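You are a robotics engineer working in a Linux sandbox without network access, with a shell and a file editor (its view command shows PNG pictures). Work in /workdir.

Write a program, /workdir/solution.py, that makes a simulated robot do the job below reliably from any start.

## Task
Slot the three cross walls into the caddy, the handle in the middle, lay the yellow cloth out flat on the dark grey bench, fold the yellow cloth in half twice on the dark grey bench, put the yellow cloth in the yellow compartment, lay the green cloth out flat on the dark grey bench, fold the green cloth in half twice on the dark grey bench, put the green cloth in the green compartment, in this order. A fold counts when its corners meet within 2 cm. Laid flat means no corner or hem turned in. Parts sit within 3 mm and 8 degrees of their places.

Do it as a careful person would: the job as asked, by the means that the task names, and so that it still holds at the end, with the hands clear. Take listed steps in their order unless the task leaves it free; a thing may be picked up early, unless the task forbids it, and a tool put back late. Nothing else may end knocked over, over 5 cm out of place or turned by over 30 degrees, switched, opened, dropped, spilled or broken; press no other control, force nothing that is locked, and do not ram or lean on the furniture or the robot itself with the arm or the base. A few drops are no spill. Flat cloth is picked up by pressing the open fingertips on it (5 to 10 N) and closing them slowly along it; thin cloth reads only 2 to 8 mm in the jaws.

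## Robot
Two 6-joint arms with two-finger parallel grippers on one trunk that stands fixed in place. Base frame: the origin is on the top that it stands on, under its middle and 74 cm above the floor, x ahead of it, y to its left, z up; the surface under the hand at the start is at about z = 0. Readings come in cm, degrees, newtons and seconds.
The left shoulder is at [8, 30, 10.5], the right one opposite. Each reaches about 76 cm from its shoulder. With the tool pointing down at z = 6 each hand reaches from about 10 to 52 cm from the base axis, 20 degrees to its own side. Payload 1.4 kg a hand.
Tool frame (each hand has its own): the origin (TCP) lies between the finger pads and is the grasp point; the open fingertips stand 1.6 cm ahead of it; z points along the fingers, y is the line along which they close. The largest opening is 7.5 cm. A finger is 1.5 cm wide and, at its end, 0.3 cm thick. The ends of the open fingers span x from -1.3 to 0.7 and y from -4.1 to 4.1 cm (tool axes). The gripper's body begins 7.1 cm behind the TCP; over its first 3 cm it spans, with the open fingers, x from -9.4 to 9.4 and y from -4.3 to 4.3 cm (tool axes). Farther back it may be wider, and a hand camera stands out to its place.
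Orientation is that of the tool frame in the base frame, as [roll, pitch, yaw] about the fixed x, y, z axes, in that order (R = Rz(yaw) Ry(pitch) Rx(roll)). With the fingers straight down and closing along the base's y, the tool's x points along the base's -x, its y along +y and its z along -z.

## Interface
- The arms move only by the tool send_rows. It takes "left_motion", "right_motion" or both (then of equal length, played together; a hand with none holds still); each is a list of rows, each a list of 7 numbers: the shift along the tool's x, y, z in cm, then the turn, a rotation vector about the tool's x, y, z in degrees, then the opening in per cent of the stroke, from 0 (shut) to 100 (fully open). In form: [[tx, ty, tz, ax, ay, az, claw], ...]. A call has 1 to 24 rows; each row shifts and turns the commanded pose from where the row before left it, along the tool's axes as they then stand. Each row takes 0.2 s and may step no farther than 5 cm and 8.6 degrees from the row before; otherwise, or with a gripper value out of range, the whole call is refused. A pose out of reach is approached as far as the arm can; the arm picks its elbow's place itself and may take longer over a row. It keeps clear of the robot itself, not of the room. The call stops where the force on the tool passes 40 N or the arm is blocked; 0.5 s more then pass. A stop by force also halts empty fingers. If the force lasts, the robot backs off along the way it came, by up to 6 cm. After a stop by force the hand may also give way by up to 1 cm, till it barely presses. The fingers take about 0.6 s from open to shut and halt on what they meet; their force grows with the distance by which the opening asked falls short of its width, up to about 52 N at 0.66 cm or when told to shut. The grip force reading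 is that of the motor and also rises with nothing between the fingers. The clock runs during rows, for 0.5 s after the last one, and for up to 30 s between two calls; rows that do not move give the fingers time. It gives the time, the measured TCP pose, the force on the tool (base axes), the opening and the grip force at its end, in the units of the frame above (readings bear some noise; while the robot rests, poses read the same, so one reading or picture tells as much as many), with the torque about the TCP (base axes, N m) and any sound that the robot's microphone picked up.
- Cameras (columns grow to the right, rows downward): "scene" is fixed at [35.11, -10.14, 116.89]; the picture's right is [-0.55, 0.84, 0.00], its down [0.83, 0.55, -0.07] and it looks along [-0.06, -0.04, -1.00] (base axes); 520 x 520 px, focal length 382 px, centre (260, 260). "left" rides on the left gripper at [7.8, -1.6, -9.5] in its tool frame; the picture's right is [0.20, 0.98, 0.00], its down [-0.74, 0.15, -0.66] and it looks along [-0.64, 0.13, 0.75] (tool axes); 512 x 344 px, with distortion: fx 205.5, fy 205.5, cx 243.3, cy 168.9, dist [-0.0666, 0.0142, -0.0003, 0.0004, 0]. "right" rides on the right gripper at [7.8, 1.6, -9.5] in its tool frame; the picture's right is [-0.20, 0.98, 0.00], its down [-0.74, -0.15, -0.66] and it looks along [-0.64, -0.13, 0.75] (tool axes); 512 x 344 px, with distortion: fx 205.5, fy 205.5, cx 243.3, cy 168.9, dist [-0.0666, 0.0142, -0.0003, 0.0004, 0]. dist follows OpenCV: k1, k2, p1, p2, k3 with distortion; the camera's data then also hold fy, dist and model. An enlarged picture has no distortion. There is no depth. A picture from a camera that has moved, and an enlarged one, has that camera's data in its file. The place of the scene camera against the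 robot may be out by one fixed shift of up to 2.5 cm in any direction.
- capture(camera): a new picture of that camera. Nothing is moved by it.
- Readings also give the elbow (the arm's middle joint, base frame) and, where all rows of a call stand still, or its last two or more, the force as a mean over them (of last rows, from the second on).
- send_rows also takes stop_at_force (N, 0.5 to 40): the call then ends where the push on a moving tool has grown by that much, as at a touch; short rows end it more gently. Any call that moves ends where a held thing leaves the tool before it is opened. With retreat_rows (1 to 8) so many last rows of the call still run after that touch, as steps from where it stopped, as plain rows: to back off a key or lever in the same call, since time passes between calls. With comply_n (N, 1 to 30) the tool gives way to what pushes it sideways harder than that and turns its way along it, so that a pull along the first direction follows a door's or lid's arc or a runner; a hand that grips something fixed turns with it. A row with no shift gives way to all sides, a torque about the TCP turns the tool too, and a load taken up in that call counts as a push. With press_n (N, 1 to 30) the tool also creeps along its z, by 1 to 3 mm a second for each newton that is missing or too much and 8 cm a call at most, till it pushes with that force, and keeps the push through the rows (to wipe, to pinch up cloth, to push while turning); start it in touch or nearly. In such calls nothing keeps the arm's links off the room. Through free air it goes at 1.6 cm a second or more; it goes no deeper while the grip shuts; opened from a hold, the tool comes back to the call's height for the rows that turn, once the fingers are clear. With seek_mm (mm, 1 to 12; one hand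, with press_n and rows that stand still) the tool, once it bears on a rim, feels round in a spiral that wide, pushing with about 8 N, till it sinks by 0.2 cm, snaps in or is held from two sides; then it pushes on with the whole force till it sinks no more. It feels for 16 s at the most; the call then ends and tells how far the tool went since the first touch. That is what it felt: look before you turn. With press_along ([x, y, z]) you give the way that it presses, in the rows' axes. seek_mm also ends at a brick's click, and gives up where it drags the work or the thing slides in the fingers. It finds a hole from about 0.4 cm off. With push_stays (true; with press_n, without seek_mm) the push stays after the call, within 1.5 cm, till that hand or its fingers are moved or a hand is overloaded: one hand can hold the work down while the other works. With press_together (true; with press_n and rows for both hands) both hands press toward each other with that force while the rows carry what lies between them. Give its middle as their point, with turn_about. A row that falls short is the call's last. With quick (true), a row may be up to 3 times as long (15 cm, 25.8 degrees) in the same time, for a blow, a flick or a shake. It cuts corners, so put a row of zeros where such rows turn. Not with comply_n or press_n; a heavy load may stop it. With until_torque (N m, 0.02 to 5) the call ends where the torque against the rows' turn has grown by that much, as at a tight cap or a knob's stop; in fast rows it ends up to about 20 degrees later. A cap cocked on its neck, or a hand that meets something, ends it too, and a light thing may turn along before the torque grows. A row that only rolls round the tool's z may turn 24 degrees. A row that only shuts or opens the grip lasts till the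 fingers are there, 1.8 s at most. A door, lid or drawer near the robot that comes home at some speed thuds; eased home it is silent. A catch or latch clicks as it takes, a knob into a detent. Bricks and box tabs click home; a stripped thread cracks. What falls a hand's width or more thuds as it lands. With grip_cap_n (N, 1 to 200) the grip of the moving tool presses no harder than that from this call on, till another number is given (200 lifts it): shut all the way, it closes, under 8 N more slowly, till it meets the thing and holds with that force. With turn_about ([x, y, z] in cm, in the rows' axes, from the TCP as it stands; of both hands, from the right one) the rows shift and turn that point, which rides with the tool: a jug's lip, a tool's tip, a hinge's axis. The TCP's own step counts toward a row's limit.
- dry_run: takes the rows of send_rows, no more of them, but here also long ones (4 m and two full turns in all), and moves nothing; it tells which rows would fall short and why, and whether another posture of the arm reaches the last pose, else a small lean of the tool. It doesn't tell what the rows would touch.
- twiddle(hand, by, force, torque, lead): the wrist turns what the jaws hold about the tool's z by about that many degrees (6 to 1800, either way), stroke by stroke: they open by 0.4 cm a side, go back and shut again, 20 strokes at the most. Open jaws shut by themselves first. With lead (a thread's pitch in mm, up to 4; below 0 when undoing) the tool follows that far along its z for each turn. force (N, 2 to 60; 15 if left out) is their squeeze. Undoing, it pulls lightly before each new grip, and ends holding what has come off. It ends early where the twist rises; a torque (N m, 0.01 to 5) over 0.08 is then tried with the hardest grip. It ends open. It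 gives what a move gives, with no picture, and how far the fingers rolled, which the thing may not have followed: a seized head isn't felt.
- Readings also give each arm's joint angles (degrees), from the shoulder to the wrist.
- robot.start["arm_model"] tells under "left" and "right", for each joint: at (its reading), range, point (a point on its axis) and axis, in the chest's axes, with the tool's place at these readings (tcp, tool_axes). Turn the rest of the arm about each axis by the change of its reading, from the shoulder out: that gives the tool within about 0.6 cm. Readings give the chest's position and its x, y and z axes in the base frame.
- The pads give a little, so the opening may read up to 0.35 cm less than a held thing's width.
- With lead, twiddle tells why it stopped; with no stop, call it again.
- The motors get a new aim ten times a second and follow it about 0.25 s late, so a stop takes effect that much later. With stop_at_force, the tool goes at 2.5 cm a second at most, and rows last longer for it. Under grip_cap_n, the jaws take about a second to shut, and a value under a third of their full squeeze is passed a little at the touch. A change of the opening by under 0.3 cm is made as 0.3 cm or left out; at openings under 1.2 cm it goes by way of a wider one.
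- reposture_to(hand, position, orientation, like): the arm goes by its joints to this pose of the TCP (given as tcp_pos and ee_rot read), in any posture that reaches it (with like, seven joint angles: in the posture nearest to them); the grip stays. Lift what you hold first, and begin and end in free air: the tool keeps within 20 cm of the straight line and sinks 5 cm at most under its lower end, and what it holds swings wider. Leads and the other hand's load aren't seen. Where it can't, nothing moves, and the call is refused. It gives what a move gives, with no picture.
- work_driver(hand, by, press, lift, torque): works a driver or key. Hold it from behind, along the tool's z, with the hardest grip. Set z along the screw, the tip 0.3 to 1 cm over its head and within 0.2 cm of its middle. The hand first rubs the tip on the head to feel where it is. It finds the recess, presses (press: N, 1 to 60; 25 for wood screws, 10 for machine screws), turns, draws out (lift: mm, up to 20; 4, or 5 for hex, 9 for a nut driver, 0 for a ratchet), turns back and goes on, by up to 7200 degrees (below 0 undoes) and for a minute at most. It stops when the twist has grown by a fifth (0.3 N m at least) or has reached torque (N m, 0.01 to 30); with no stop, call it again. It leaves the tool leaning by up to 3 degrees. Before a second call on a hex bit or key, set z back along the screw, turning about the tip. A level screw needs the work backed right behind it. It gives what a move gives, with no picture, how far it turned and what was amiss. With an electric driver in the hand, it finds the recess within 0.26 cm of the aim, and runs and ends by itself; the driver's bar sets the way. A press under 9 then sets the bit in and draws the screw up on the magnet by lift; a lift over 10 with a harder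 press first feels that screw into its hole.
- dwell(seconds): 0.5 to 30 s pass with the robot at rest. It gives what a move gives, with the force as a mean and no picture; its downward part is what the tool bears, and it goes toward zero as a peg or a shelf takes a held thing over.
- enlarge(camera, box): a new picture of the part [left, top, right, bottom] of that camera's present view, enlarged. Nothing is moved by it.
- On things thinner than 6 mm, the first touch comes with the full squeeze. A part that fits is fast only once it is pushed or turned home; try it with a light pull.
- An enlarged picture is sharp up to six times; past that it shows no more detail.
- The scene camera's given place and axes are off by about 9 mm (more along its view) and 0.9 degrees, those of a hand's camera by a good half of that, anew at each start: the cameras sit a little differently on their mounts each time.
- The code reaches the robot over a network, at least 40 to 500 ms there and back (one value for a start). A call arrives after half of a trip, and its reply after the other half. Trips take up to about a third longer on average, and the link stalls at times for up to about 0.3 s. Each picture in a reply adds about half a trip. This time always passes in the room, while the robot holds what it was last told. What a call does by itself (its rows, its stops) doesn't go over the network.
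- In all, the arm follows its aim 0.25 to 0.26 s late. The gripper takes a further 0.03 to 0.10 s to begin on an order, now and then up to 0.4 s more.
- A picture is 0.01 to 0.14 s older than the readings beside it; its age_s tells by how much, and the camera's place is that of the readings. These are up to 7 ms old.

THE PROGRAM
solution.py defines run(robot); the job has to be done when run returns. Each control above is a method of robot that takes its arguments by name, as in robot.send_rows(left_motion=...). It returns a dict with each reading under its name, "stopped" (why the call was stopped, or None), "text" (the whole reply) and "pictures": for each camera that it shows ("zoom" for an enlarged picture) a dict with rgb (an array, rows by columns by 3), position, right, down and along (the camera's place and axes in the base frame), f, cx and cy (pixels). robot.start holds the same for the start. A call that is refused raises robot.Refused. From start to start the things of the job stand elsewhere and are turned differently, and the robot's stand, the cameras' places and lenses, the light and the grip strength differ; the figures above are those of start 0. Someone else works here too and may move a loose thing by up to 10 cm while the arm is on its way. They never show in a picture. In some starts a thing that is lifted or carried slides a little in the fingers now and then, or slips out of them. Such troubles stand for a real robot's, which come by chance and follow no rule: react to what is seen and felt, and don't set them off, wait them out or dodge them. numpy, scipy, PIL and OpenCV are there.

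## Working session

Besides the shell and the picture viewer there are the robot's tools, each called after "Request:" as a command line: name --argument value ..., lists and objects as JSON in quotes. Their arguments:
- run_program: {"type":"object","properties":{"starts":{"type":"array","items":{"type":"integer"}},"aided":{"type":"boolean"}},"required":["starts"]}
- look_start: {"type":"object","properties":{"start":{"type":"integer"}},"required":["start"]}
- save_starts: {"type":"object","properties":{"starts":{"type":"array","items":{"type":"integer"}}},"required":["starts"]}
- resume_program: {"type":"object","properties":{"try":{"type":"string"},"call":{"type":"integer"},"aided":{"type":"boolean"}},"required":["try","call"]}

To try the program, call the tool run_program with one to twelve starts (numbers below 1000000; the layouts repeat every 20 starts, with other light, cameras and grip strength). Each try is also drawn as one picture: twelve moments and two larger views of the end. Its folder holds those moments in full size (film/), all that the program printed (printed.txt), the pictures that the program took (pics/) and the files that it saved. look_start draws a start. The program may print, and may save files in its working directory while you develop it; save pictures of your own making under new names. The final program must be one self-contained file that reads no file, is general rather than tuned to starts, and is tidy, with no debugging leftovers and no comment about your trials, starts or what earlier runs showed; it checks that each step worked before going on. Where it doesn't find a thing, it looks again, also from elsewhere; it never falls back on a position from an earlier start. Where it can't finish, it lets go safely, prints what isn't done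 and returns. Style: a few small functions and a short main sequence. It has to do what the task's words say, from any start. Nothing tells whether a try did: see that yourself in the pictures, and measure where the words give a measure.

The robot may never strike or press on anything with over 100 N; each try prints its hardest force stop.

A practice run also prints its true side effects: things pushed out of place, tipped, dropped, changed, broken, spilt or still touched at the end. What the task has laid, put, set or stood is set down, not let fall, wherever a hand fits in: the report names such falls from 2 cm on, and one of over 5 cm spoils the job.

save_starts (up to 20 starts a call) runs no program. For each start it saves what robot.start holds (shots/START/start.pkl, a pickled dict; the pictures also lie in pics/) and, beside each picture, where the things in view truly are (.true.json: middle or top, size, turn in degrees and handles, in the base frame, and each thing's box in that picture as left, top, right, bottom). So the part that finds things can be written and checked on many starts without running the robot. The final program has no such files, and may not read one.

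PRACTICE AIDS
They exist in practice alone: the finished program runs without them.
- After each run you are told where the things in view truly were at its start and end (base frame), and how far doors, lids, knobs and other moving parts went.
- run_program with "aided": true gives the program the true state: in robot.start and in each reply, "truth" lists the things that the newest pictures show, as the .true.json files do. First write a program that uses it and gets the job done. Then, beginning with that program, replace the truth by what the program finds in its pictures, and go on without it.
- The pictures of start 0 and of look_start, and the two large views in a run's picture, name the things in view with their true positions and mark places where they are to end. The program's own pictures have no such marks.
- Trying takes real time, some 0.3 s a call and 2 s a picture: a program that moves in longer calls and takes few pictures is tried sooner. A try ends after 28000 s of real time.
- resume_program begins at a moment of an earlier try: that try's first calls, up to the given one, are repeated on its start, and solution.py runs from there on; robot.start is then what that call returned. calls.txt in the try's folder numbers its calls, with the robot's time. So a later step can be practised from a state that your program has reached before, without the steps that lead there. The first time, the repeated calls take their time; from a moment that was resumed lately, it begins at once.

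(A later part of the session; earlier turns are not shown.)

```bash
cd /workdir; cat src/i_main.py src/z_dev.py e42.py; cat src/a_head.py src/b_arm.py
```

```text
# ---------------------------------------------------------------- the job


def fold_cloth(cell, colour):
    """Lay a cloth flat and fold it twice; after a fold that failed it is laid flat anew. Gives its outline."""
    for _ in range(3):
        try:
            stage(cell, colour, 'flat')  # dev
            patch = lay_flat(cell, colour)
            stage(cell, colour, 'once', p=patch)  # dev
            strip = fold_once(cell, colour, patch)
            stage(cell, colour, 'twice', p=strip)  # dev
            return fold_twice(cell, colour, strip)
        except (Lost, Stopped):
            note('RETRY fold', repr(sys.exc_info()[1]))  # dev
            cell.let_go()
    raise Trouble(f'the {colour} cloth could not be folded')


def stow_cloth(cell, colour):
    put_in(cell, colour, fold_cloth(cell, colour))


STEPS = [('measure the arms and cameras', survey),
         ('find the walls', Cell.find_rest),
         ('slot the handle wall', slot_wall, 0),
         ('slot the far end wall', slot_wall, 1),
         ('slot the near end wall', slot_wall, -1),
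         ('move the wall rest aside', park_rest),
         ('fold and put away the yellow cloth', stow_cloth, 'yellow'),
         ('fold and put away the green cloth', stow_cloth, 'green'),
         ('put the wall rest back', return_rest),
         ('draw the hands clear', Cell.stand_aside)]


def run(robot):
    cell = Cell(robot)
    DEV['cell'] = cell  # dev
    for done, (_, step, *what) in enumerate(STEPS):
        try:
            step(cell, *what)
        except Exception as trouble:
            note('TROUBLE', traceback.format_exc())  # dev
            print(f'Gave up: {trouble}. Not done:', ', '.join(name for name, *_ in STEPS[done:]))
            cell.let_go()
            return
    mark(cell, 'end')  # dev
    print('All done.')
import sys, time, pickle, builtins, traceback
np.set_printoptions(precision=2, suppress=True, linewidth=200)
T0=time.time(); DEV={'n':0,'truth':{},'t':0,'calls':0}
def note(*a): builtins.print(*a,file=open('log.txt','a'))
def A(*v): return np.array(v,float)
class Spy:
    def __init__(s,robot): s.r=robot; s.start=robot.start; s.Refused=robot.Refused; s.see(robot.start)
    def see(s,r):
        if r.get('truth') is not None and r.get('pictures'):
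            DEV['truth']=r['truth']
            for t in r['truth']:
                if t['name'] in ('cloth caddy','wall rest'):
                    now=np.r_[t['centre'][:2],t['yaw']]; old=DEV.setdefault(t['name'],now)
                    if dist(now,old)>.45 or abs(wrap(now[2]-old[2]))>1.5: note('   SHIFT',t['name'],old,now,'call',DEV['calls']); DEV[t['name']]=now
        DEV['t']=r.get('t',DEV['t'])
    def __getattr__(s,k):
        def f(**kw):
            DEV['calls']+=1
            r=getattr(s.r,k)(**kw); s.see(r)
            if r.get('stopped'): note('   STOP',DEV['calls'],str(r['stopped'])[:150])
            if 'out of reach' in r.get('text',''): note('   TEXT',DEV['calls'],[l[:500] for l in r['text'].split('\n') if 'reach' in l])
            return r
        return f
def log(a,what=''):
    p,R=a.pose
    note(f"  {what} {a.name[0]} t={DEV['t']} c={DEV['calls']} real={time.time()-T0:.0f} tip={p} d={p-a.aim[0]} dR={turn_of(R@a.aim[1].T).round(1)} F={a.read('wrist_force')} w={a.width}")
def things(name): return [t for t in DEV['truth'] if t['name']==name]
def true_wall(cell,goal):
    W=things('end wall')+things('handle wall'); C=things('cloth caddy')
    if not W or not C: return None
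    w=min(W,key=lambda t:dist(t['centre'],goal.origin)); c=C[0]; R=turn(wrap(c['yaw']-90,180)*UP)
    d=(A(*w['centre'])-at(c['centre']))@R; d[0]=wrap(d[0],PITCH); d[2]-=.5+w['size'][2]/2
    return f"{d} yaw {wrap(w['yaw']-c['yaw'],180):.0f} tilt {w['tilt']} z {w['foot_top_z']} caddy {c['centre'][:2]} {c['yaw']}"
def keep_image(im,tag=''):
    DEV['n']+=1; cv2.imwrite(f"k{DEV['n']:03d}_{DEV['calls']}{tag}.jpg",np.ascontiguousarray(im[...,::-1]))
def keep(v,bodies,others=()):
    im=v.rgb.copy()
    for b in bodies:
        for u in outline(v,b,list(others),.4)[1]:
            x,y=u.round().astype(int); im[y,x]=(255,0,255)
    keep_image(im)
def safe(f,*a,**k):
    try: return f(*a,**k)
    except Trouble as e: note('   TROUBLE',e)
def true_cloth(cell,colour,patch=None):
    T=things(colour+' cloth'); C=things('cloth caddy') or [DEV.get('cad')]
    if not T: return 'unseen'
    c=DEV['cad']=C[0]; t=T[0]
    P=np.array([carried((A(*p),np.eye(3)),(at(c['centre']),turn(wrap(c['yaw']-90,180)*UP)),cell.caddy.pose)[0] for p in t['own_corners']])
    D=sorted(np.linalg.norm(a-b) for a,b in itertools.combinations(P,2))
    s=f"TRUE open {t['lies_open']} top {t['top_z']} d {A(*D).round(1)} corners {' '.join(str(p.round(1)) for p in P)}"
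    if patch is not None and D[0]>20: s+=f" err {A(*[min(dist(p,q) for p in P) for q in patch.corners]).round(1)}"
    return s
PAR={}
def keep_patch(v,patch,marks=None):
    DEV['view']=v; g=ground_grid(patch.origin-22,patch.origin+22,.11)[::-1,::-1]; im=v.sample(g)
    if marks is None and patch.size.max()<18: cv2.imwrite(f"p{DEV['n']+1:03d}.png",v.sample(patch.origin+ground_grid((-10,-10),(10,10),.07,.5)@patch.axes.T)[...,::-1])
    for c in patch.corners if marks is None else marks: cv2.circle(im,tuple(int(x) for x in ((g[0,0]-c)[1::-1]/.11)),3,(255,0,255),1)
    keep_image(im,'c' if marks is None else 'n')
class _P(pickle.Pickler):
    def persistent_id(s,o):
        if isinstance(o,type) and globals().get(o.__name__) is o: return o.__name__
        if isinstance(o,Spy): return 'ROBOT'
def _new(c): return c.__new__(c)
class _P2(_P):
    def reducer_override(s,o):
        if not isinstance(o,type) and globals().get(type(o).__name__) is type(o): return (object.__new__,(type(o),),o.__dict__)
        return NotImplemented
def mark(cell,name,**extra):
    note(f"## {name} call {DEV['calls']+DEV.get('base',0)} t={DEV['t']}")
    with open(f'cp_{name}.pkl','wb') as f: _P2(f).dump((cell,extra,DEV['calls']+DEV.get('base',0),DEV.get('cad')))
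def restore(robot,run,name):
    spy=Spy(robot)
    class U(pickle.Unpickler):
        def persistent_load(s,k): return spy if k=='ROBOT' else globals()[k]
    import glob
    cell,extra,DEV['base'],DEV['cad']=U(open(f'/workdir/runs/{run}/cp_{name}.pkl','rb')).load()
    for a in cell.arms: a.__dict__.setdefault('push',0.)
    DEV["cell"]=cell; return cell,extra
def true_corners(cell,colour):
    T=things(colour+' cloth'); C=things('cloth caddy') or [DEV.get('cad')]
    if not T: return None
    c=DEV['cad']=C[0]
    return np.array([carried((A(*p),np.eye(3)),(at(c['centre']),turn(wrap(c['yaw']-90,180)*UP)),cell.caddy.pose)[0] for p in T[0]['own_corners']])
def zoom(arm,tag):
    p=arm.pose[0]; keep_image(look(arm,np.array([p+A(x,y,z) for x in (-7,7) for y in (-4,4) for z in (-3,3)])).rgb,tag)
def tr(tag,arms=(),close=False):
    import json
    frame=DEV['F']
    cell=DEV['cell']; colour=DEV['colour']
    for a in arms:
        if close and len(arms)>1: zoom(a,tag[:2]+a.name[0])
        else: keep_image(look(a).rgb,tag[:2]+a.name[0])
    if not things(colour+' cloth') or (not arms and tag in ('ironed',)): cell.overhead()
    P=true_corners(cell,colour)
    if P is None: return note('  ',tag,'unseen')
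    T=turn(frame[1]*UP); P=(P-at(frame[0]))@T
    D=sorted(np.linalg.norm(a-b) for a,b in itertools.combinations(P,2))
    note(f"   {tag:8s} w {A(*[a.width for a in cell.arms])} d {A(*D).round(1)} P {' '.join(str(p.round(1)) for p in P)}")
    d=dict(tag=tag,stage=DEV.get('stage'),colour=colour,par=dict(PAR),n=DEV['n'],P=P,tips=[(a.pose[0]-at(frame[0]))@T for a in cell.arms],w=[a.width for a in cell.arms],top=things(colour+' cloth')[0]['top_z'])
    open('rec.jsonl','a').write(json.dumps(d,default=lambda o:np.round(o,2).tolist())+'\n')
def resume(robot,runs):
    import glob,re
    t=robot.start['t']; c=[]
    for r in runs:
        for f in glob.glob(f'/workdir/runs/{r}_start*/log.txt'):
            for m in re.finditer(r'^## (\S+) call (\d+) t=(\S+)',open(f).read(),re.M): c.append((abs(float(m[3])-t),f.split('/')[-2],m[1]))
    _,run,name=min(c); note('resumed',run,name,t,_)
    cell,extra=restore(robot,run,name); DEV['colour']='green' if 'green' in name else 'yellow'
    return cell,extra,run,name
CHOICES={}
def stage(cell,colour,name,**extra):
    DEV['colour'],DEV['stage'],DEV['cap']=colour,name,200; PAR.clear()
    PAR.update({k:v[DEV['rng'].integers(len(v))] for k,v in CHOICES.get(name,{}).items()}); note('PAR',name,PAR)
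    mark(cell,colour+'_'+name,**extra)
main=run
def run(robot):
    DEV['rng']=np.random.default_rng(int(robot.start['pictures']['scene']['rgb'].astype(int).sum()))
    main(Spy(robot))
CHOICES['twice']=dict(cap=[200,10])
def crease_test(cell,arm,corner,way,inward,axes):
    for side in (1.,3.3):
        spot={arm:(corner+side*inward,axes)}
        drive(along(spot,way,(-1.8,3,0,2.),(-1.8,1.6,0,2.)),step=1.5)
        drive(along(spot,way,(-1.8,.4,0,2.)),step=.3)
        bear(spot,14); send({arm:[arm.row(inverse(arm.base,*arm.command))]*15}); bear(spot,0)
        drive(along(spot,way,(-1.8,4,0,2.)),step=1.5)
"""Slot the cross walls into the caddy, then fold both cloths twice and put each in its compartment.

Lengths are in cm and angles in degrees, in the robot's base frame.
"""
import contextlib
import copy
import itertools

import cv2
import numpy as np
from scipy import ndimage, optimize
from scipy.spatial.transform import Rotation

X, Y, UP = np.eye(3)


class Trouble(Exception):
    """A step that cannot be done or did not work."""


class Stopped(Trouble):
    """A move that the robot cut short."""


class Lost(Trouble):
    """A thing that is not where it was thought to be."""


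class Slipped(Stopped):
    """A held thing left the fingers."""


def unit(v):
    return np.asarray(v, float) / max(np.linalg.norm(v), 1e-9)


def heading(deg):
    return np.array([np.cos(np.radians(deg)), np.sin(np.radians(deg)), 0.])


def bearing(v):
    return np.degrees(np.arctan2(v[1], v[0]))


def wrap(deg, period=360):
    return (deg + period / 2) % period - period / 2


def at(p, z=0.):
    return np.array([p[0], p[1], z], float)


def dist(p, q):
    return float(np.hypot(p[0] - q[0], p[1] - q[1]))


def turn(vector):
    return Rotation.from_rotvec(vector, degrees=True).as_matrix()


def turn_of(matrix):
    return Rotation.from_matrix(matrix).as_rotvec(degrees=True)


def tool(yaw, lean=0.):
    """Tool axes with the fingers leaning by `lean` toward `yaw`, the camera behind them."""
    c, s = np.cos(np.radians(lean)), np.sin(np.radians(lean))
    ahead = heading(yaw)
    return np.column_stack([-c * ahead - s * UP, np.cross(UP, ahead), s * ahead - c * UP])


ORIGIN = np.zeros(3), np.eye(3)


def carried(pose, start, end):
    """Where a pose (point, axes) gets to when it rides along from pose `start` to pose `end`."""
    twist = end[1] @ start[1].T
    return end[0] + twist @ (pose[0] - start[0]), twist @ pose[1]


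def raised(pose, by):
    return pose[0] + by * UP, pose[1]


class Placed:
    """Something with an `origin` and `axes`."""

    @property
    def pose(self):
        return self.origin, self.axes

    def placed(self, origin, axes):
        other = copy.copy(self)
        other.origin, other.axes = np.array(origin, float), axes
        return other

    def carried(self, start, end):
        return self.placed(*carried(self.pose, start, end))


# ---------------------------------------------------------------- arms

LINKS = np.array([26.4, 25.22, 7.4])
SHOULDER, HAND, HAND_OFFSET, TIP, STROKE, ELBOW_BEND = 2., 16.63, 4.4, 1.6, 7.5, 13.77
JOINT_LOW = np.array([-145, -88, ELBOW_BEND, -88, -88, -118])
JOINT_HIGH = np.array([145, 118, 175, 88, 88, 118])
GIVE = np.array([.41, .41, .41, 3.3, 3.3, 3.3])  # degrees that a joint yields to 1 N cm per degree
SAG = np.array([[0, 0, 0], [.13, .08, .03], [0, .06, .02], [0, 0, .25], [0, 0, 0], [0, 0, 0]])


def link_angles(q):
    return np.radians([q[1], q[1] + q[2] - ELBOW_BEND, q[1] + q[2] + q[3]])


def forward(base, q):
    """The fingertip point and tool axes at these joint angles."""
    angles = link_angles(q)
    wrist = base + (SHOULDER + LINKS @ np.sin(angles)) * heading(q[0]) + LINKS @ np.cos(angles) * UP
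    axes = turn(q[0] * UP) @ Rotation.from_euler('YXZ', [q[1] + q[2] + q[3], -q[4], q[5]], degrees=True).as_matrix()
    return wrist + axes @ [HAND_OFFSET, 0, HAND + TIP], axes


def inverse(base, tip, axes):
    """The joint angles for a pose; a point too far away gives a straight elbow."""
    upper, fore, link = LINKS
    z, wrist = axes[:, 2], tip - axes @ [HAND_OFFSET, 0, HAND + TIP] - base
    out = unit(at(wrist))
    pitch = np.arctan2(z @ out, z[2]) % (2 * np.pi)
    a, b = wrist @ out - SHOULDER - link * np.sin(pitch), wrist[2] - link * np.cos(pitch)
    elbow = np.arccos(np.clip((a * a + b * b - upper ** 2 - fore ** 2) / (2 * upper * fore), -1, 1))
    shoulder = np.arctan2(a, b) - np.arctan2(fore * np.sin(elbow), upper + fore * np.cos(elbow))
    x = np.cos(pitch) * out - np.sin(pitch) * UP
    q = np.degrees([np.arctan2(out[1], out[0]), shoulder, elbow, pitch - shoulder - elbow,
                    np.arcsin(z[1] * out[0] - z[0] * out[1]), np.arctan2(-axes[:, 1] @ x, axes[:, 0] @ x)])
    return q + [0, 0, ELBOW_BEND, -ELBOW_BEND, 0, 0]


def trailing(q, side):
    """How far each joint stays behind its command: by its load, and by its friction in the way it turns."""
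    reach = LINKS @ np.sin(link_angles(q))
    return (np.array([.12 * side, -.13 - .006 * reach, -.04, 0, .007 * q[4], .14 * side]),
            np.array([.33, .1 + .029 * reach, .92, .95, .95, .82]))


class Arm:
    """One arm. A pose is (fingertip point, tool axes) as it truly is, once `error` has been measured."""

    def __init__(self, robot, name):
        self.robot, self.name, self.reply = robot, name, robot.start
        self.side = 1 if name == 'left' else -1
        self.base = np.array([6., 30. * self.side, 10.5])
        self.error = np.zeros(15)  # joint offsets, shift of the base, shift and turn of the camera
        self.opening, self.push = self.width, 0.  # push: the force with which it is to bear down
        self.eye = View(robot.start['pictures'][name]).carried(self.reading, ORIGIN)
        self.anchor()

    def read(self, what):
        return np.array(self.reply[f'{self.name}_{what}'])

    @property
    def width(self):
        return float(self.read('gripper_width'))

    @property
    def reading(self):
        axes = Rotation.from_euler('xyz', self.read('ee_rot'), degrees=True).as_matrix()
        return self.read('tcp_pos') + TIP * axes[:, 2], axes

    @property
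    def pose(self):
        return self.true(self.reading)

    def true(self, reading):
        q = inverse(self.base, *reading)
        return forward(self.base + self.error[6:9], q + self.error[:6] + SAG @ np.sin(link_angles(q)))

    def joints(self, tip, axes):
        """What the joints read at a true pose."""
        q = inverse(self.base + self.error[6:9], tip, axes)
        return q - self.error[:6] - SAG @ np.sin(link_angles(q))

    def margin(self, tip, axes):
        """Degrees left to the nearest joint limit."""
        q = self.joints(tip, axes)
        return min((q - JOINT_LOW).min(), (JOINT_HIGH - q).min(), q[2] - ELBOW_BEND - 10)

    def anchor(self):
        """Make the commanded pose a known one: the present pose."""
        tip, axes = self.command = self.reading
        self.aim, self.lead, self.push = self.pose, np.zeros(6), 0.
        try:
            self.reply = self.robot.reposture_to(
                hand=self.name, position=(tip - TIP * axes[:, 2]).tolist(),
                orientation=Rotation.from_matrix(axes).as_euler('xyz', degrees=True).tolist())
        except self.robot.Refused:
            pass

    def attitude(self, tip, axes):
        """The tool's lean outward, lean sideways and roll, as seen from the arm's base."""
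        local = turn([0, -180, 0]) @ turn(-bearing(tip - self.base) * UP) @ axes
        return Rotation.from_matrix(local).as_euler('YXZ', degrees=True) * [-1, 1, 1]

    def reaching(self, tip, attitude):
        """The pose with this attitude, leant farther out and rolled back where the joints need it."""
        out, side, roll = attitude
        while out < 80:
            axes = turn(bearing(tip - self.base) * UP) @ Rotation.from_euler(
                'YXZ', [180 - out, side, roll], degrees=True).as_matrix()
            q = self.joints(tip, axes)
            if abs(q[5]) > JOINT_HIGH[5] - 2 and abs(roll) > 1:
                roll -= np.sign(roll)
            elif q[3] > JOINT_HIGH[3] - 2 or q[2] < ELBOW_BEND + 12:
                out += .5
            elif self.margin(tip, axes) > 1.9:
                return tip, axes
            else:
                break
        raise Trouble(f'the {self.name} hand cannot reach {tip.round(1)}')

    def between(self, start, end, count):
        """Poses and openings along the straight line between two stops."""
        a, b = self.attitude(*start[:2]), self.attitude(*end[:2])
        return [(*self.reaching(start[0] + t * (end[0] - start[0]), a + t * (b - a)), start[2] + t * (end[2] - start[2]))
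                for t in np.arange(1, count + 1) / count]

    def row(self, q):
        """The row that takes the commanded pose to these joint readings."""
        (p, a), (r, b) = self.command, forward(self.base, np.clip(q, JOINT_LOW + .5, JOINT_HIGH - .5))
        self.command = r, b
        shift = a.T @ (r - TIP * b[:, 2] - p + TIP * a[:, 2])
        return [*shift.round(5).tolist(), *turn_of(a.T @ b).round(5).tolist(), float(np.clip(100 * self.opening / STROKE, 0, 100))]

    def rows(self, poses):
        """Rows through the poses; each joint is led by its dead band in the way it turns."""
        rows, last = [], self.joints(*self.aim)
        for tip, axes, self.opening in poses:
            q = self.joints(tip, axes)
            load, band = trailing(q, self.side)
            self.lead = self.lead + np.clip(np.clip(self.lead + 8 * (q - last), -band, band) - self.lead, -1, 1)
            rise = np.array([forward(self.base, q + step)[0][2] - forward(self.base, q - step)[0][2] for step in np.eye(6) / 2])
            rows.append(self.row(q + load + self.lead - self.push * GIVE * rise))
            last, self.aim = q, (tip, axes)
        return rows

    def move(self, *stops, **how):
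        drive({self: stops}, **how)

    def route(self, tip, axes, height, opening=None):
        """Stops that lead up to `height`, round the arm's base and down to the pose."""
        start = self.aim[0]
        ends = np.array([[dist(p, self.base), bearing(p - self.base), *self.attitude(p, a)]
                         for p, a in (self.aim, (tip, axes))])
        stops = [(at(start, max(start[2], height)),)]
        for t in np.linspace(0, 1, max(4, int(np.ptp(ends[:, 1]) / 20)))[1:]:
            radius, angle, *attitude = ends[0] + t * (ends[1] - ends[0])
            z = max(height, start[2] + t * (tip[2] - start[2]))
            stops.append((*self.reaching(at(self.base + radius * heading(angle), z), attitude), opening))
        return stops + [(tip, axes)]


def send(rows, grip_cap_n=200, **options):
    """Play rows for one arm or both; a stop leaves the commanded pose unknown, so it is set anew."""
    arms = list(rows)
    if [a.name for a in arms] == ['right'] and arms[0].opening == 0: grip_cap_n = min(grip_cap_n, DEV.get('cap', 200))  # dev
    for i in range(0, len(rows[arms[0]]), 24):
        reply = arms[0].robot.send_rows(**{a.name + '_motion': rows[a][i:i + 24] for a in arms}, grip_cap_n=grip_cap_n, **options)
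        for arm in arms:
            arm.reply = reply
        if reply['stopped'] or 'out of reach' in reply['text']:
            arrived = not reply['stopped'] and all(len(rows[a]) <= i + 24 and np.linalg.norm(a.pose[0] - a.aim[0]) < 1.5 for a in arms)
            for arm in arms:
                arm.opening = rows[arm][-1 if arrived else i][6] * STROKE / 100
                arm.anchor()
            if arrived:
                return
            why = str(reply['stopped'] or 'a pose was out of reach')
            raise (Slipped if 'left the tool' in why else Stopped)(why)


def drive(plans, step=3.4, spin=6., grip=2.5, **options):
    """Move arms together through stops (tip, axes, opening); None keeps what was before."""
    paths = {arm: [(*arm.aim, arm.opening)] for arm in plans}
    for stops in itertools.zip_longest(*plans.values(), fillvalue=()):
        ends = {arm: tuple(old if new is None else new for old, new in zip(paths[arm][-1], (*stop, None, None, None)))
                for arm, stop in zip(plans, stops)}
        count = 1
        while True:
            legs = {arm: arm.between(paths[arm][-1], ends[arm], count) for arm in plans}
            need = max(max(np.linalg.norm(b[0] - a[0]) / step, np.linalg.norm(turn_of(a[1].T @ b[1])) / spin,
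                           abs(b[2] - a[2]) / grip)
                       for arm in plans for a, b in zip(paths[arm][-1:] + legs[arm], legs[arm]))
            if need <= 1.001 or count > 150:
                break
            count = int(np.ceil(count * need - .001))
        for arm in plans:
            paths[arm] += legs[arm]
    send({arm: arm.rows(paths[arm][1:]) for arm in plans}, **options)


def settle(*arms, within=.15, tries=3):
    """Work the arms, in free air, up to the poses they were aimed at."""
    for _ in range(tries):
        rows = {}
        for arm in arms:
            off, twist = arm.aim[0] - arm.pose[0], turn_of(arm.aim[1] @ arm.pose[1].T)
            if np.linalg.norm(off) < within and np.linalg.norm(twist) < 4 * within:
                continue
            goal, now, start = arm.joints(*arm.aim), arm.joints(*arm.pose), inverse(arm.base, *arm.command)
            load, band = trailing(goal, arm.side)
            lag, way = start - now - load, np.sign(goal - now)
            arm.lead = np.where(abs(goal - now) > .12, way * np.clip(way * lag, band, 2.2 * band), .5 * lag)
            rows[arm] = [arm.row(start + t * (goal + load + arm.lead - start)) for t in (.5, 1, 1)]
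        if not rows:
            return
        send(rows)
```

```bash
cd /workdir; cat src/c_view.py src/f_cell.py; sed -n 1,400p src/g_walls.py
```

```text
# ---------------------------------------------------------------- cameras


class View(Placed):
    """A picture and its camera."""

    def __init__(self, picture):
        self.rgb = np.ascontiguousarray(picture['rgb'], np.uint8)
        self.origin = np.array(picture['position'], float)
        self.axes = Rotation.from_matrix(np.column_stack([picture[k] for k in ('right', 'down', 'along')])).as_matrix()
        self.focal = np.array([picture['f'], picture.get('fy', picture['f'])], float)
        self.centre = np.array([picture['cx'], picture['cy']], float) - .5
        self.lens = np.array(picture.get('dist', np.zeros(5)), float)
        self.size = np.array(self.rgb.shape[1::-1])

    def bend(self, q):
        """Lens distortion of normalised picture points."""
        k1, k2, p1, p2, k3 = self.lens
        x, y = q[..., 0], q[..., 1]
        r = np.minimum(x * x + y * y, 4)
        return np.stack([x * k + 2 * p1 * x * y + p2 * (r + 2 * x * x), y * k + p1 * (r + 2 * y * y) + 2 * p2 * x * y], -1)

    def pixels(self, points):
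        local = (np.asarray(points) - self.origin) @ self.axes
        return self.centre + self.focal * self.bend(local[..., :2] / np.maximum(local[..., 2:], 1e-3))

    def rays(self, pixels):
        goal = q = (np.asarray(pixels) - self.centre) / self.focal
        for _ in range(12):
            q = q + goal - self.bend(q)
        return np.concatenate([q, np.ones_like(q[..., :1])], -1) @ self.axes.T

    def ground(self, pixels, z=0.):
        rays = self.rays(pixels)
        return self.origin + rays * (z - self.origin[2]) / rays[..., 2:]

    def holds(self, pixels, border=1):
        return ((pixels >= border) & (pixels <= self.size - 1 - border)).all(-1)

    def sample(self, points, image=None):
        """The colours (or the values of `image`) seen at a two-dimensional array of points."""
        pixels = np.clip(self.pixels(points), -9, 9999).astype(np.float32)
        return cv2.remap(self.rgb if image is None else image, pixels[..., 0], pixels[..., 1], cv2.INTER_LINEAR)


def true_eye(arm):
    """The hand's camera as it truly sits on the tool."""
    return arm.eye.carried(ORIGIN, (arm.error[9:12], turn(arm.error[12:])))


def reading_of(arm, view):
    """What the arm read when its camera took this picture."""
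    return carried(ORIGIN, arm.eye.pose, view.pose)


def mounted(arm, view):
    """A hand camera's picture, with the camera where it truly was."""
    return view.placed(*true_eye(arm).carried(ORIGIN, arm.true(reading_of(arm, view))).pose)


def capture(robot, camera):
    return View(robot.capture(camera=camera)['pictures'][camera])


def enlarge(robot, camera, view, points):
    """A new picture of the part of `view` that holds the points."""
    pixels = view.pixels(points).reshape(-1, 2)
    half = np.clip((np.ptp(pixels, axis=0) / view.size).max() / 2, 1 / 12, 1 / 2) * view.size
    middle = np.clip((pixels.min(0) + pixels.max(0)) / 2, half, view.size - half)
    box = [int(round(v)) for v in (*(middle - half), *(middle + half))]
    return View(robot.enlarge(camera=camera, box=box)['pictures']['zoom'])


def look(arm, points=None):
    """A new picture from the hand, enlarged round the points."""
    if points is None:
        return mounted(arm, capture(arm.robot, arm.name))
    eye = true_eye(arm).carried(ORIGIN, arm.pose)
    return enlarge(arm.robot, arm.name, eye, points).carried(arm.eye.carried(ORIGIN, arm.reading).pose, eye.pose)


def viewpoint(arm, points, merit, leans=(10, 25, 40), clear=0.):
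    """A pose on the arm's own side from which its camera shows the points, along a line of sight of high `merit`."""
    middle, found = points.mean(0), []
    for radius, angle, height in itertools.product(range(20, 51, 5), range(-110, 111, 10), (11, 18)):
        tip = at(arm.base + radius * heading(angle), height)
        if tip[1] * arm.side < 11 or dist(tip, (0, 0)) < 22 or min(dist(tip, p) for p in points) < clear:
            continue
        for lean, skew in itertools.product(leans, (-50, -25, 0, 25, 50)):
            pose = tip, tool(bearing(middle - tip) + skew, lean)
            view = arm.eye.carried(ORIGIN, pose)
            pixels, way = view.pixels(points), middle - view.origin
            shown = view.holds(pixels, 10) & (pixels[:, 1] < np.clip(abs(pixels[:, 0] - view.centre[0]) + 90, 125, 230))
            if dist(view.origin, arm.base) > 13:
                found.append((shown.mean() + merit(unit(way)) - np.linalg.norm(way) / 100, len(found), pose))
    return next(pose for _, _, pose in sorted(found, reverse=True) if arm.margin(*pose) > 6)


class Cell:
    """The robot and what it knows of the things on the bench."""

    def __init__(self, robot):
        self.robot = robot
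        self.arms = self.left, self.right = Arm(robot, 'left'), Arm(robot, 'right')
        self.scene = self.given = View(robot.start['pictures']['scene'])
        self.caddy = self.watched = None  # watched: the caddy as the left camera sees it
        self.rest = self.home = None  # home: the rest where it was first found
        self.waiting, self.slotted = list(PLACES), []  # the walls in the rest and in the caddy

    def overhead(self, points=None):
        """A new picture from the scene camera, enlarged round the points."""
        view = capture(self.robot, 'scene') if points is None else enlarge(self.robot, 'scene', self.scene, points)
        return view.carried(self.given.pose, self.scene.pose)

    def stand_aside(self, right=-85., left=-5., radius=25.):
        """Draw the hands in toward these bearings from their bases: together, or else one after the other."""
        poses = {arm: arm.reaching(at(arm.base + radius * heading(angle), 14), (5, 0, 0))
                 for arm, angle in zip(self.arms, (left, right)) if angle is not None}
        try:
            drive({arm: arm.route(*pose, 13) for arm, pose in poses.items()})
        except Stopped:
            for arm, pose in poses.items():
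                arm.move(*arm.route(*pose, 13))

    def slot(self, index, flip=0):
        """The wall for a slot (-1, 0 or 1) at its place."""
        wall = END_WALL if index else HANDLE_WALL
        return wall.placed(self.caddy.point(index * PITCH, 0, .5), self.caddy.axes @ turn((90 + flip) * UP))

    def screens(self):
        """What may hide a thing from a camera."""
        return [hand_of(arm) for arm in self.arms] + [self.slot(index) for index in self.slotted]

    def locate(self, view, body, others=(), shift=1., turn_by=2.5):
        """The thing on the bench where this picture shows it."""
        found, share = fit(view, body, on_bench(body, shift, turn_by, .25, .4), [*self.screens(), *others])
        note(f'   locate share {share:.2f} moved {found.origin - body.origin} {turn_of(found.axes @ body.axes.T)}')  # dev
        keep(view, [found], self.screens() + list(others))  # dev
        if share < SEEN:
            raise Lost('a part is not where it was')
        return found

    def search(self, what, spot):
        """What `spot` finds in a scene picture, with the arms out of the way here or there."""
        for right, left in ((-65, -5), (-100, 30), (10, -5)):
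            self.stand_aside(right, left)
            found = spot(self.overhead())
            if found is not None:
                return found
        raise Trouble(f'{what} was not found')

    def find_caddy(self):
        rough = self.search('the caddy', spot_caddy)
        self.caddy = upright(self.locate(self.overhead(rough.corners()), rough, turn_by=4))

    def find_rest(self):
        around = bearing(self.rest.axes[:, 0]) if self.rest else 0.
        self.rest = self.search('the wall rest', lambda view: spot_rest(view, self.caddy, self.waiting, around))
        self.home = self.home or self.rest

    def persist(self, step, *what):
        """Do a step; if it fails, lift the hands, look anew where things are and try again."""
        for _ in range(2):
            try:
                return step(self, *what)
            except (Trouble, self.robot.Refused):
                note('RETRY', step.__name__, repr(sys.exc_info()[1]))  # dev
                self.lift_hands()
                self.find_caddy()
                self.find_rest()
        return step(self, *what)

    def let_go(self):
        """Set down what the hands still hold, open them and lift them."""
        for arm in self.arms:
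            arm.anchor()
            if arm.opening == 0 and arm.width > HELD:
                with contextlib.suppress(Trouble, self.robot.Refused):
                    arm.move((at(arm.aim[0], 1.5),), step=1, stop_at_force=10)
            with contextlib.suppress(Trouble, self.robot.Refused):
                arm.move((None, None, max(arm.opening, 3)), grip=1)
        self.lift_hands()

    def lift_hands(self):
        for arm in self.arms:
            arm.anchor()
            with contextlib.suppress(Trouble, self.robot.Refused):
                arm.move((at(arm.aim[0], max(arm.aim[0][2], 12)),), step=1.5)


def survey(cell):
    """Measure, on the caddy, how far the arms and the cameras are off."""
    for attempt in range(3):
        rough = (attempt == 0 and spot_caddy(cell.scene)) or cell.search('the caddy', spot_caddy)
        rough, _ = fit(cell.overhead() if attempt else cell.scene, rough, on_bench(rough, 1.5, 3, 2, .6))
        seen, share = fit(cell.overhead(rough.corners()), rough, on_bench(rough, .4, 1, 1.5, .6))
        sightings = []
        for toward, lean in ((115, 15), (80, 40), (40, 10)):
            drive({arm: arm.route(*viewpoint(arm, seen.edges(6)[0], lambda way: -abs(wrap(bearing(way) + arm.side * toward)) / 60,
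                                             [lean]), 13) for arm in cell.arms})
            sightings += [Sighting(arm, capture(cell.robot, arm.name), upright(seen)) for arm in cell.arms]
        cell.caddy, misfits = solve_errors(cell.arms, sightings, upright(seen))
        note(f'survey share {share:.2f} {A(*[s.share for s in sightings])} misfits {A(*misfits)} caddy {cell.caddy.origin} {turn_of(cell.caddy.axes)[2]:.2f}')  # dev
        for arm in cell.arms:
            arm.aim = arm.pose
            note(f'   {arm.name} {arm.error}')  # dev
        if share > SEEN and sorted(misfits)[-2] < 4:
            cell.scene = cell.scene.carried(seen.pose, cell.caddy.pose)
            return
    raise Trouble('the cameras do not agree on the caddy')


# ---------------------------------------------------------------- the walls

HOVER, WALL_OPENING, WALL_WIDTHS = 4.6, 2.6, (.25, .7)
BACK = -15.  # the hand keeps in front of this x, clear of the room's wall


def holds_wall(arm):
    return arm.opening == 0 and WALL_WIDTHS[0] < arm.width < WALL_WIDTHS[1]


def plan_grasp(cell, wall, goal):
    """The cost, the hand's pose on the wall and the turns of wall and goal, for the best grasp that suits both; or None."""
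    arm, found = cell.right, []
    spots = [(0, 0, 3.7), (2, 0, 3.7)] if wall.high[:, 2].max() > 4 else [(0, 0, 1.8)]
    for spot, lean, *flips in itertools.product(spots, range(0, 46, 3), (0, 180), (0, 180)):
        grasp = np.array(spot), tool(0, lean)
        ends = [(body.origin, body.axes @ turn(flip * UP)) for body, flip in zip((wall, goal), flips)]
        poses = [carried(grasp, ORIGIN, end) for end in ends]
        margin = min(arm.margin(*raised(pose, height)) for pose in poses for height in (0, HOVER + 1))
        lenses = [arm.eye.carried(ORIGIN, pose).origin for pose in poses]
        room = min(min(dist(lens, arm.base) - 9.8, cell.caddy.gap(lens) - 3) for lens in lenses)
        if margin > 4 and room > 0:
            found.append((lean + 30 * spot[0] + 10 * max(2 - room, 0) + max(18 - margin, 0), grasp, *flips))
    return min(found, key=lambda plan: plan[0], default=None)


def grip(arm, holder, pose, look_at, opening, widths):
    """Close the fingers at `pose` on a part of `holder`, corrected by what `look_at` makes of the hand's picture."""
    arm.move(*arm.route(*raised(pose, HOVER), 12, opening))
    pose = carried(pose, holder.pose, look_at(look(arm)).pose)
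    arm.move(*arm.route(*raised(pose, 2.5), 0)[-2:], step=2)
    arm.move(pose, step=1.3)
    settle(arm, tries=1)
    log(arm, 'before grip')  # dev
    arm.move((None, None, 0), (None, None, 0), grip=1.5)
    log(arm, 'gripped')  # dev
    if not widths[0] < arm.width < widths[1]:
        arm.move((None, None, opening), ())
        raise Lost('the fingers missed')
    return pose


def watch_slot(cell, goal):
    """Bring the left camera to where it sees the slot from the side, and find the caddy in its picture."""
    arm, corners = cell.left, np.r_[goal.corners(), goal.corners() + 7 * UP]
    arm.move(*arm.route(*viewpoint(arm, corners, lambda way: 2 * min(abs(way @ goal.axes[:, 1]), .7), clear=13), 13, 0))
    cell.watched = cell.caddy
    for points, off in ((None, .6), (np.r_[corners + 5 * X, corners - 5 * X], .15)):
        view = look(arm, points)
        cell.watched, share = fit(view, cell.watched, freedoms(view.origin, off * np.eye(3), 2 * off * np.eye(3)), cell.screens())
        note(f'   watch share {share:.2f} {cell.watched.origin - cell.caddy.origin} {turn_of(cell.watched.axes @ cell.caddy.axes.T)}')  # dev
        keep(view, [cell.watched], cell.screens())  # dev
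    if share < SEEN:
        raise Lost('the caddy is not where it was')
    if max(map(dist, cell.watched.corners(), cell.caddy.corners())) > .7:
        cell.caddy = upright(cell.watched)


def tilted(wall, pivot, angle):
    return wall.carried((pivot, np.eye(3)), (pivot, turn(angle * wall.axes[:, 1])))


def sight_wall(cell, wall, caddy, doubt=1., guesses=None):
    """The wall, which is in or over the caddy, where the left camera shows it along its length and in height."""
    corners = np.r_[wall.corners() + max(doubt, 1) * UP, wall.corners() * [1, 1, 0]]
    view = look(cell.left, np.r_[corners + 4 * X, corners - 4 * X])
    others = [wall.carried(caddy.pose, cell.watched.pose), *cell.screens()]
    fits = [fit(view, cell.watched, on_bench(cell.watched, off, off), others) for off in (.04, .4)]
    cell.watched = fits[fits[1][1] > 1.15 * fits[0][1]][0]
    keep(view, [cell.watched], others)  # dev
    view, pivot, (along, across, up) = view.carried(cell.watched.pose, caddy.pose), cell.right.pose[0], wall.axes.T
    ways = freedoms(pivot, [.6 * doubt * along, .03 * across, .4 * doubt * up], [2.5 * doubt * across, .2 * up])
    found, share = wall, 0.
    for i, guess in enumerate(guesses or [tilted(wall, pivot, angle * doubt) for angle in (0, -3, 3, -7, 7, -11, 11)]):
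        if guesses or i < 3 or share < 1.5 * SEEN:
            found, share = max((found, share), fit(view, guess, ways, [caddy, *cell.screens()]), key=lambda each: each[1])
    note(f'   shares {fits[0][1]:.2f} {fits[1][1]:.2f} {share:.2f} moved {(found.origin - wall.origin) @ wall.axes} {turn_of(wall.axes.T @ found.axes)}')  # dev
    keep(view, [found], [caddy] + cell.screens())  # dev
    if share < SEEN:
        raise Lost('the wall is not to be seen')
    return found


def in_plane(wall, goal):
    """The wall, put in the plane of its slot."""
    tip, axes = carried(wall.pose, goal.pose, ORIGIN)
    return wall.placed(*carried((tip * [1, 0, 1], turn(turn_of(axes) * Y)), ORIGIN, goal.pose))


def offset_of(wall, goal):
    """How far the wall's worse end is from its goal along its length, across it and in height."""
    return np.abs([(wall.point(end, 0, 0) - goal.point(end, 0, 0)) @ goal.axes for end in (-10, 10)]).max(0)


def level_wall(cell, wall, gripped):
    """Press a wall that has tilted in the fingers on a free part of the bench, till it sits level again."""
    def room(stand):
        return min(body.gap(stand.point(x, 0, 2)) for body in (cell.caddy, cell.rest) for x in range(-18, 13, 3))

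    arm, level = cell.right, wall.placed(gripped.axes @ (wall.origin @ wall.axes), gripped.axes)
    stands = [level.placed(at(arm.base + 32 * heading(angle)), turn(angle * UP)) for angle in range(30, -31, -5)]
    pose = carried(ORIGIN, level.pose, max(stands, key=lambda stand: min(room(stand), 6)).pose)
    note('  levelling', pose[0])  # dev
    arm.move(*arm.route(*raised(pose, 7), pose[0][2] + 11), step=2.5, spin=5)
    arm.move(pose, step=.7)
    bear([arm], PRESS)
    log(arm, 'levelled')  # dev
    bear([arm], 0)
    return level


def align_wall(cell, wall, goal):
    """Bring the held wall right over its slot; gives the wall in the hand's axes and the caddy as the hand sees it."""
    arm = cell.right
    for attempt in range(5):
        caddy, pose = cell.locate(look(arm), cell.caddy, [wall.carried(ORIGIN, arm.pose)]), arm.pose
        if attempt == 1:
            wall = sight_wall(cell, wall.carried(ORIGIN, pose), caddy).carried(pose, ORIGIN)
        held, over = wall.carried(ORIGIN, pose), goal.placed(*raised(goal.carried(cell.caddy.pose, caddy.pose).pose, HOVER))
        note(f'  align off {offset_of(held, over)} true {true_wall(cell, goal)}')  # dev
        if attempt and (offset_of(held, over) < (.25, .2, .6)).all():
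            break
        arm.move(carried(pose, held.pose, over.pose), step=1.5, spin=3)
        settle(arm, within=.1, tries=2)
    return wall, caddy


def enter_slot(cell, wall, seat, caddy, drift, twist):
    """Lower the held wall, swaying it across the slot's mouth; tells whether both its ends went in."""
    arm, across = cell.right, seat.axes[:, 1]
    tip, axes = carried(ORIGIN, wall.pose, seat.pose)
    arm.move((tip + 2 * UP - drift * across, axes), step=.5)
    log(arm, 'mouth')  # dev
    sways = (1.9, 1, 1), (1.8, -1, -1), (1.7, 1, -1), (1.6, -1, 1), (1.3, 0, 0), (.9, 0, 0)
    arm.move(*[(tip + height * UP + (.45 * sway - drift) * across, turn(twist * swing * UP) @ axes)
               for height, sway, swing in sways], step=.4)
    log(arm, 'half down')  # dev
    if arm.pose[0][2] > tip[2] + 2.1:
        return False
    seen = sight_wall(cell, in_plane(wall.carried(ORIGIN, arm.pose), seat), caddy)
    note(f'  half off {offset_of(seen, seat)} {(seen.origin - seat.origin) @ seat.axes} true {true_wall(cell, seat)}')  # dev
    return offset_of(seen, seat)[2] < 2.1


def sink_wall(cell, wall, goal, seat):
    """Let the wall sink in its slots; while one end stays up, shift it toward the other. Tells whether it is home."""
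    arm = cell.right
    for _ in range(4):
        arm.move((None, None, WALL_OPENING), (), raised(carried(ORIGIN, wall.pose, seat.pose), .4), grip=1)
        caddy = cell.locate(look(arm), cell.caddy, [seat])
        seat = goal.carried(cell.caddy.pose, caddy.pose)
        perched = [tilted(seat.placed(seat.point(-.3 * end, 0, 0), seat.axes), seat.point(9 * end, 0, 0), 3.1 * end) for end in (-1, 1)]
        seen = sight_wall(cell, seat, caddy, .45, [seat, *perched, seat.placed(*raised(seat.pose, 1))])
        back, front = (seen.point(end, 0, 0)[2] - seat.origin[2] for end in (-9, 9))
        note(f'  sunk {back:.2f} {front:.2f} {(seen.origin - seat.origin) @ seat.axes} true {true_wall(cell, seat)}')  # dev
        if max(back, front) < .5:
            return True
        arm.move(raised(carried(ORIGIN, wall.pose, seat.pose), .4))
        arm.move((None, None, 0), (), grip=1.5)
        arm.move((arm.aim[0] + .8 * np.sign(back - front) * seat.axes[:, 0],), (), step=.2)
    return False


def seat_wall(cell, gripped, index, flip):
    """Bring a wall (given in the hand's axes, as it was gripped) home in its slot."""
    watch_slot(cell, cell.slot(index))
    arm, goal, wall, drift = cell.right, cell.slot(index, flip), gripped, 0.
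    tip, axes = carried(ORIGIN, wall.pose, goal.pose)
    arm.move(*arm.route(tip + (HOVER + 3) * UP, axes, tip[2] + 10), step=2.5, spin=5)
    if not holds_wall(arm):
        arm.move((tip + HOVER * UP, None, WALL_OPENING))
        if sink_wall(cell, wall, goal, goal.carried(cell.caddy.pose, cell.locate(look(arm), cell.caddy, [goal]).pose)):
            return
        arm.move((tip + (HOVER + 1) * UP,), step=1)
    for attempt in range(9):
        arm.move((), (), (), ())
        held = wall.carried(ORIGIN, arm.pose)
        wall = sight_wall(cell, held, cell.locate(look(arm), cell.caddy, [held]), 2.5).carried(arm.pose, ORIGIN)
        if np.linalg.norm(turn_of(gripped.axes.T @ wall.axes)) > 6.5:
            wall = level_wall(cell, wall, gripped)
            tip, axes = carried(ORIGIN, wall.pose, goal.pose)
            arm.move(*arm.route(tip + (HOVER + 3) * UP, axes, tip[2] + 10), step=2.5, spin=5)
            continue
        wall, caddy = align_wall(cell, wall, goal)
        seat = goal.carried(cell.caddy.pose, caddy.pose)
        if enter_slot(cell, wall, seat, caddy, drift, min(2 * attempt, 2.5)) and sink_wall(cell, wall, goal, seat):
            return
        held = wall.carried(ORIGIN, arm.pose)
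        seat = goal.carried(cell.caddy.pose, cell.locate(look(arm), cell.caddy, [held]).pose)
        drift = np.clip(drift + .6 * (held.origin - seat.origin) @ seat.axes[:, 1], -.6, .6)
        note(f'  stuck drift {drift:.2f} true {true_wall(cell, goal)}')  # dev
        tip, axes = carried(ORIGIN, wall.pose, seat.pose)
        arm.move((tip + 2 * UP, axes), (tip + (HOVER + 1) * UP,), step=1)
    raise Trouble('a wall does not go down in its slot')


def choose_wall(cell, index):
    """The place in the rest of a wall for this slot, and the plan for it; an awkward rest is set straight first."""
    for attempt in range(2):
        plans = {place: plan for place in cell.waiting if bool(place) == bool(index)
                 if (plan := plan_grasp(cell, PLACES[place].placed(cell.rest.point(0, place, .5), cell.rest.axes), cell.slot(index)))}
        if plans:
            return min(plans.items(), key=lambda item: item[1][0])
        if attempt or not index:
            raise Trouble('no grasp suits both the rest and the slot')
        place = at([30, cell.caddy.origin[1] - 25])
        move_rest(cell, place, [angle for angle in range(0, 360, 20)
                                if plan_grasp(cell, END_WALL.placed(place + .5 * UP, turn(angle * UP)), cell.slot(index))])


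def take_wall(cell, index):
    """Lift a wall for this slot out of the rest; gives it in the hand's axes, and the turn that it is to have in the slot."""
    arm = cell.right
    place, (_, grasp, turned, flip) = choose_wall(cell, index)
    note(f'== slot {index} place {place} grasp {grasp[0]} lean {np.degrees(np.arcsin(grasp[1][0, 2])):.0f}')  # dev
    start = cell.rest.point(0, place, .5), cell.rest.axes @ turn(turned * UP)
    pose = grip(arm, cell.rest, carried(grasp, ORIGIN, start), lambda view: cell.locate(view, cell.rest, [cell.caddy]),
                WALL_OPENING, WALL_WIDTHS)
    arm.move(raised(pose, HOVER), step=1.5)
    cell.waiting.remove(place)
    cell.rest = rest_with(cell.waiting).placed(*cell.rest.pose)
    return PLACES[place].carried(grasp, ORIGIN), flip


def slot_wall(cell, index):
    """Take a wall from the rest and put it in this slot."""
    wall, flip = cell.persist(take_wall, index)
    cell.persist(seat_wall, wall, index, flip)
    cell.right.move(raised(cell.right.aim, 6), step=2)
    cell.slotted.append(index)
    note(f'  released {true_wall(cell, cell.slot(index))}')  # dev


def move_rest(cell, place, angles=range(0, 360, 15)):
    """Carry the rest, by one of its rails, to this place and one of these angles."""
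    arm, rest, found = cell.right, cell.rest, []
    for rail, yaw, lean, goal in itertools.product((-4.8, 4.8), (-90, 90), (0, 10, 20), [turn(a * UP) for a in angles]):
        grasp = np.array([rail, 0, .75]), tool(yaw, lean)
        poses = [carried(grasp, ORIGIN, end) for end in (rest.pose, (place, goal))]
        margin = min(arm.margin(*pose) for pose in poses)
        room = min(min(dist(pose[0], arm.base) - 6, dist(arm.eye.carried(ORIGIN, pose).origin, arm.base)) for pose in poses)
        rolls = [arm.attitude(*pose)[2] for pose in poses]
        back = min(tip[0] - abs(axes[0]) @ [9.4, 4.3, 0] for tip, axes in poses)
        found.append((min(margin, 6) + min(room, 14) + 3 * min(back - BACK, 0) - lean / 10 - np.ptp(rolls) / 90, len(found), *poses))
    _, _, start, end = max(found)
    note(f'== move rest {start[0]} {arm.attitude(*start)} -> {end[0]} {arm.attitude(*end)}')  # dev
    pose = grip(arm, rest, start, lambda view: cell.locate(view, rest, [cell.caddy]), 3.6, (1.2, 2))
    try:
        arm.move(*arm.route(*raised(end, 1), 2.6), step=2, spin=4)
        arm.move(raised(end, -.1), step=.8)
    finally:
        cell.rest = upright(rest.carried(start, arm.pose))
        arm.move((at(arm.aim[0], end[0][2] - .1),), (None, None, 3.6), (None, None, 3.6), (at(arm.aim[0], 6.7),), step=2, grip=1)
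        cell.rest = upright(cell.locate(look(arm), cell.rest, [cell.caddy]))
    if dist(cell.rest.origin, place) > 2.5 or min(abs(wrap(bearing(cell.rest.axes[:, 0]) - angle)) for angle in angles) > 15:
        raise Lost('the wall rest did not get to its place')


def park_rest(cell):
    """Clear the bench for folding: the empty rest goes behind the right arm."""
    cell.persist(move_rest, at(cell.right.base - [16, 10.7, 0]))


def return_rest(cell):
    cell.persist(move_rest, at(cell.home.origin), [bearing(cell.home.axes[:, 0])])
```

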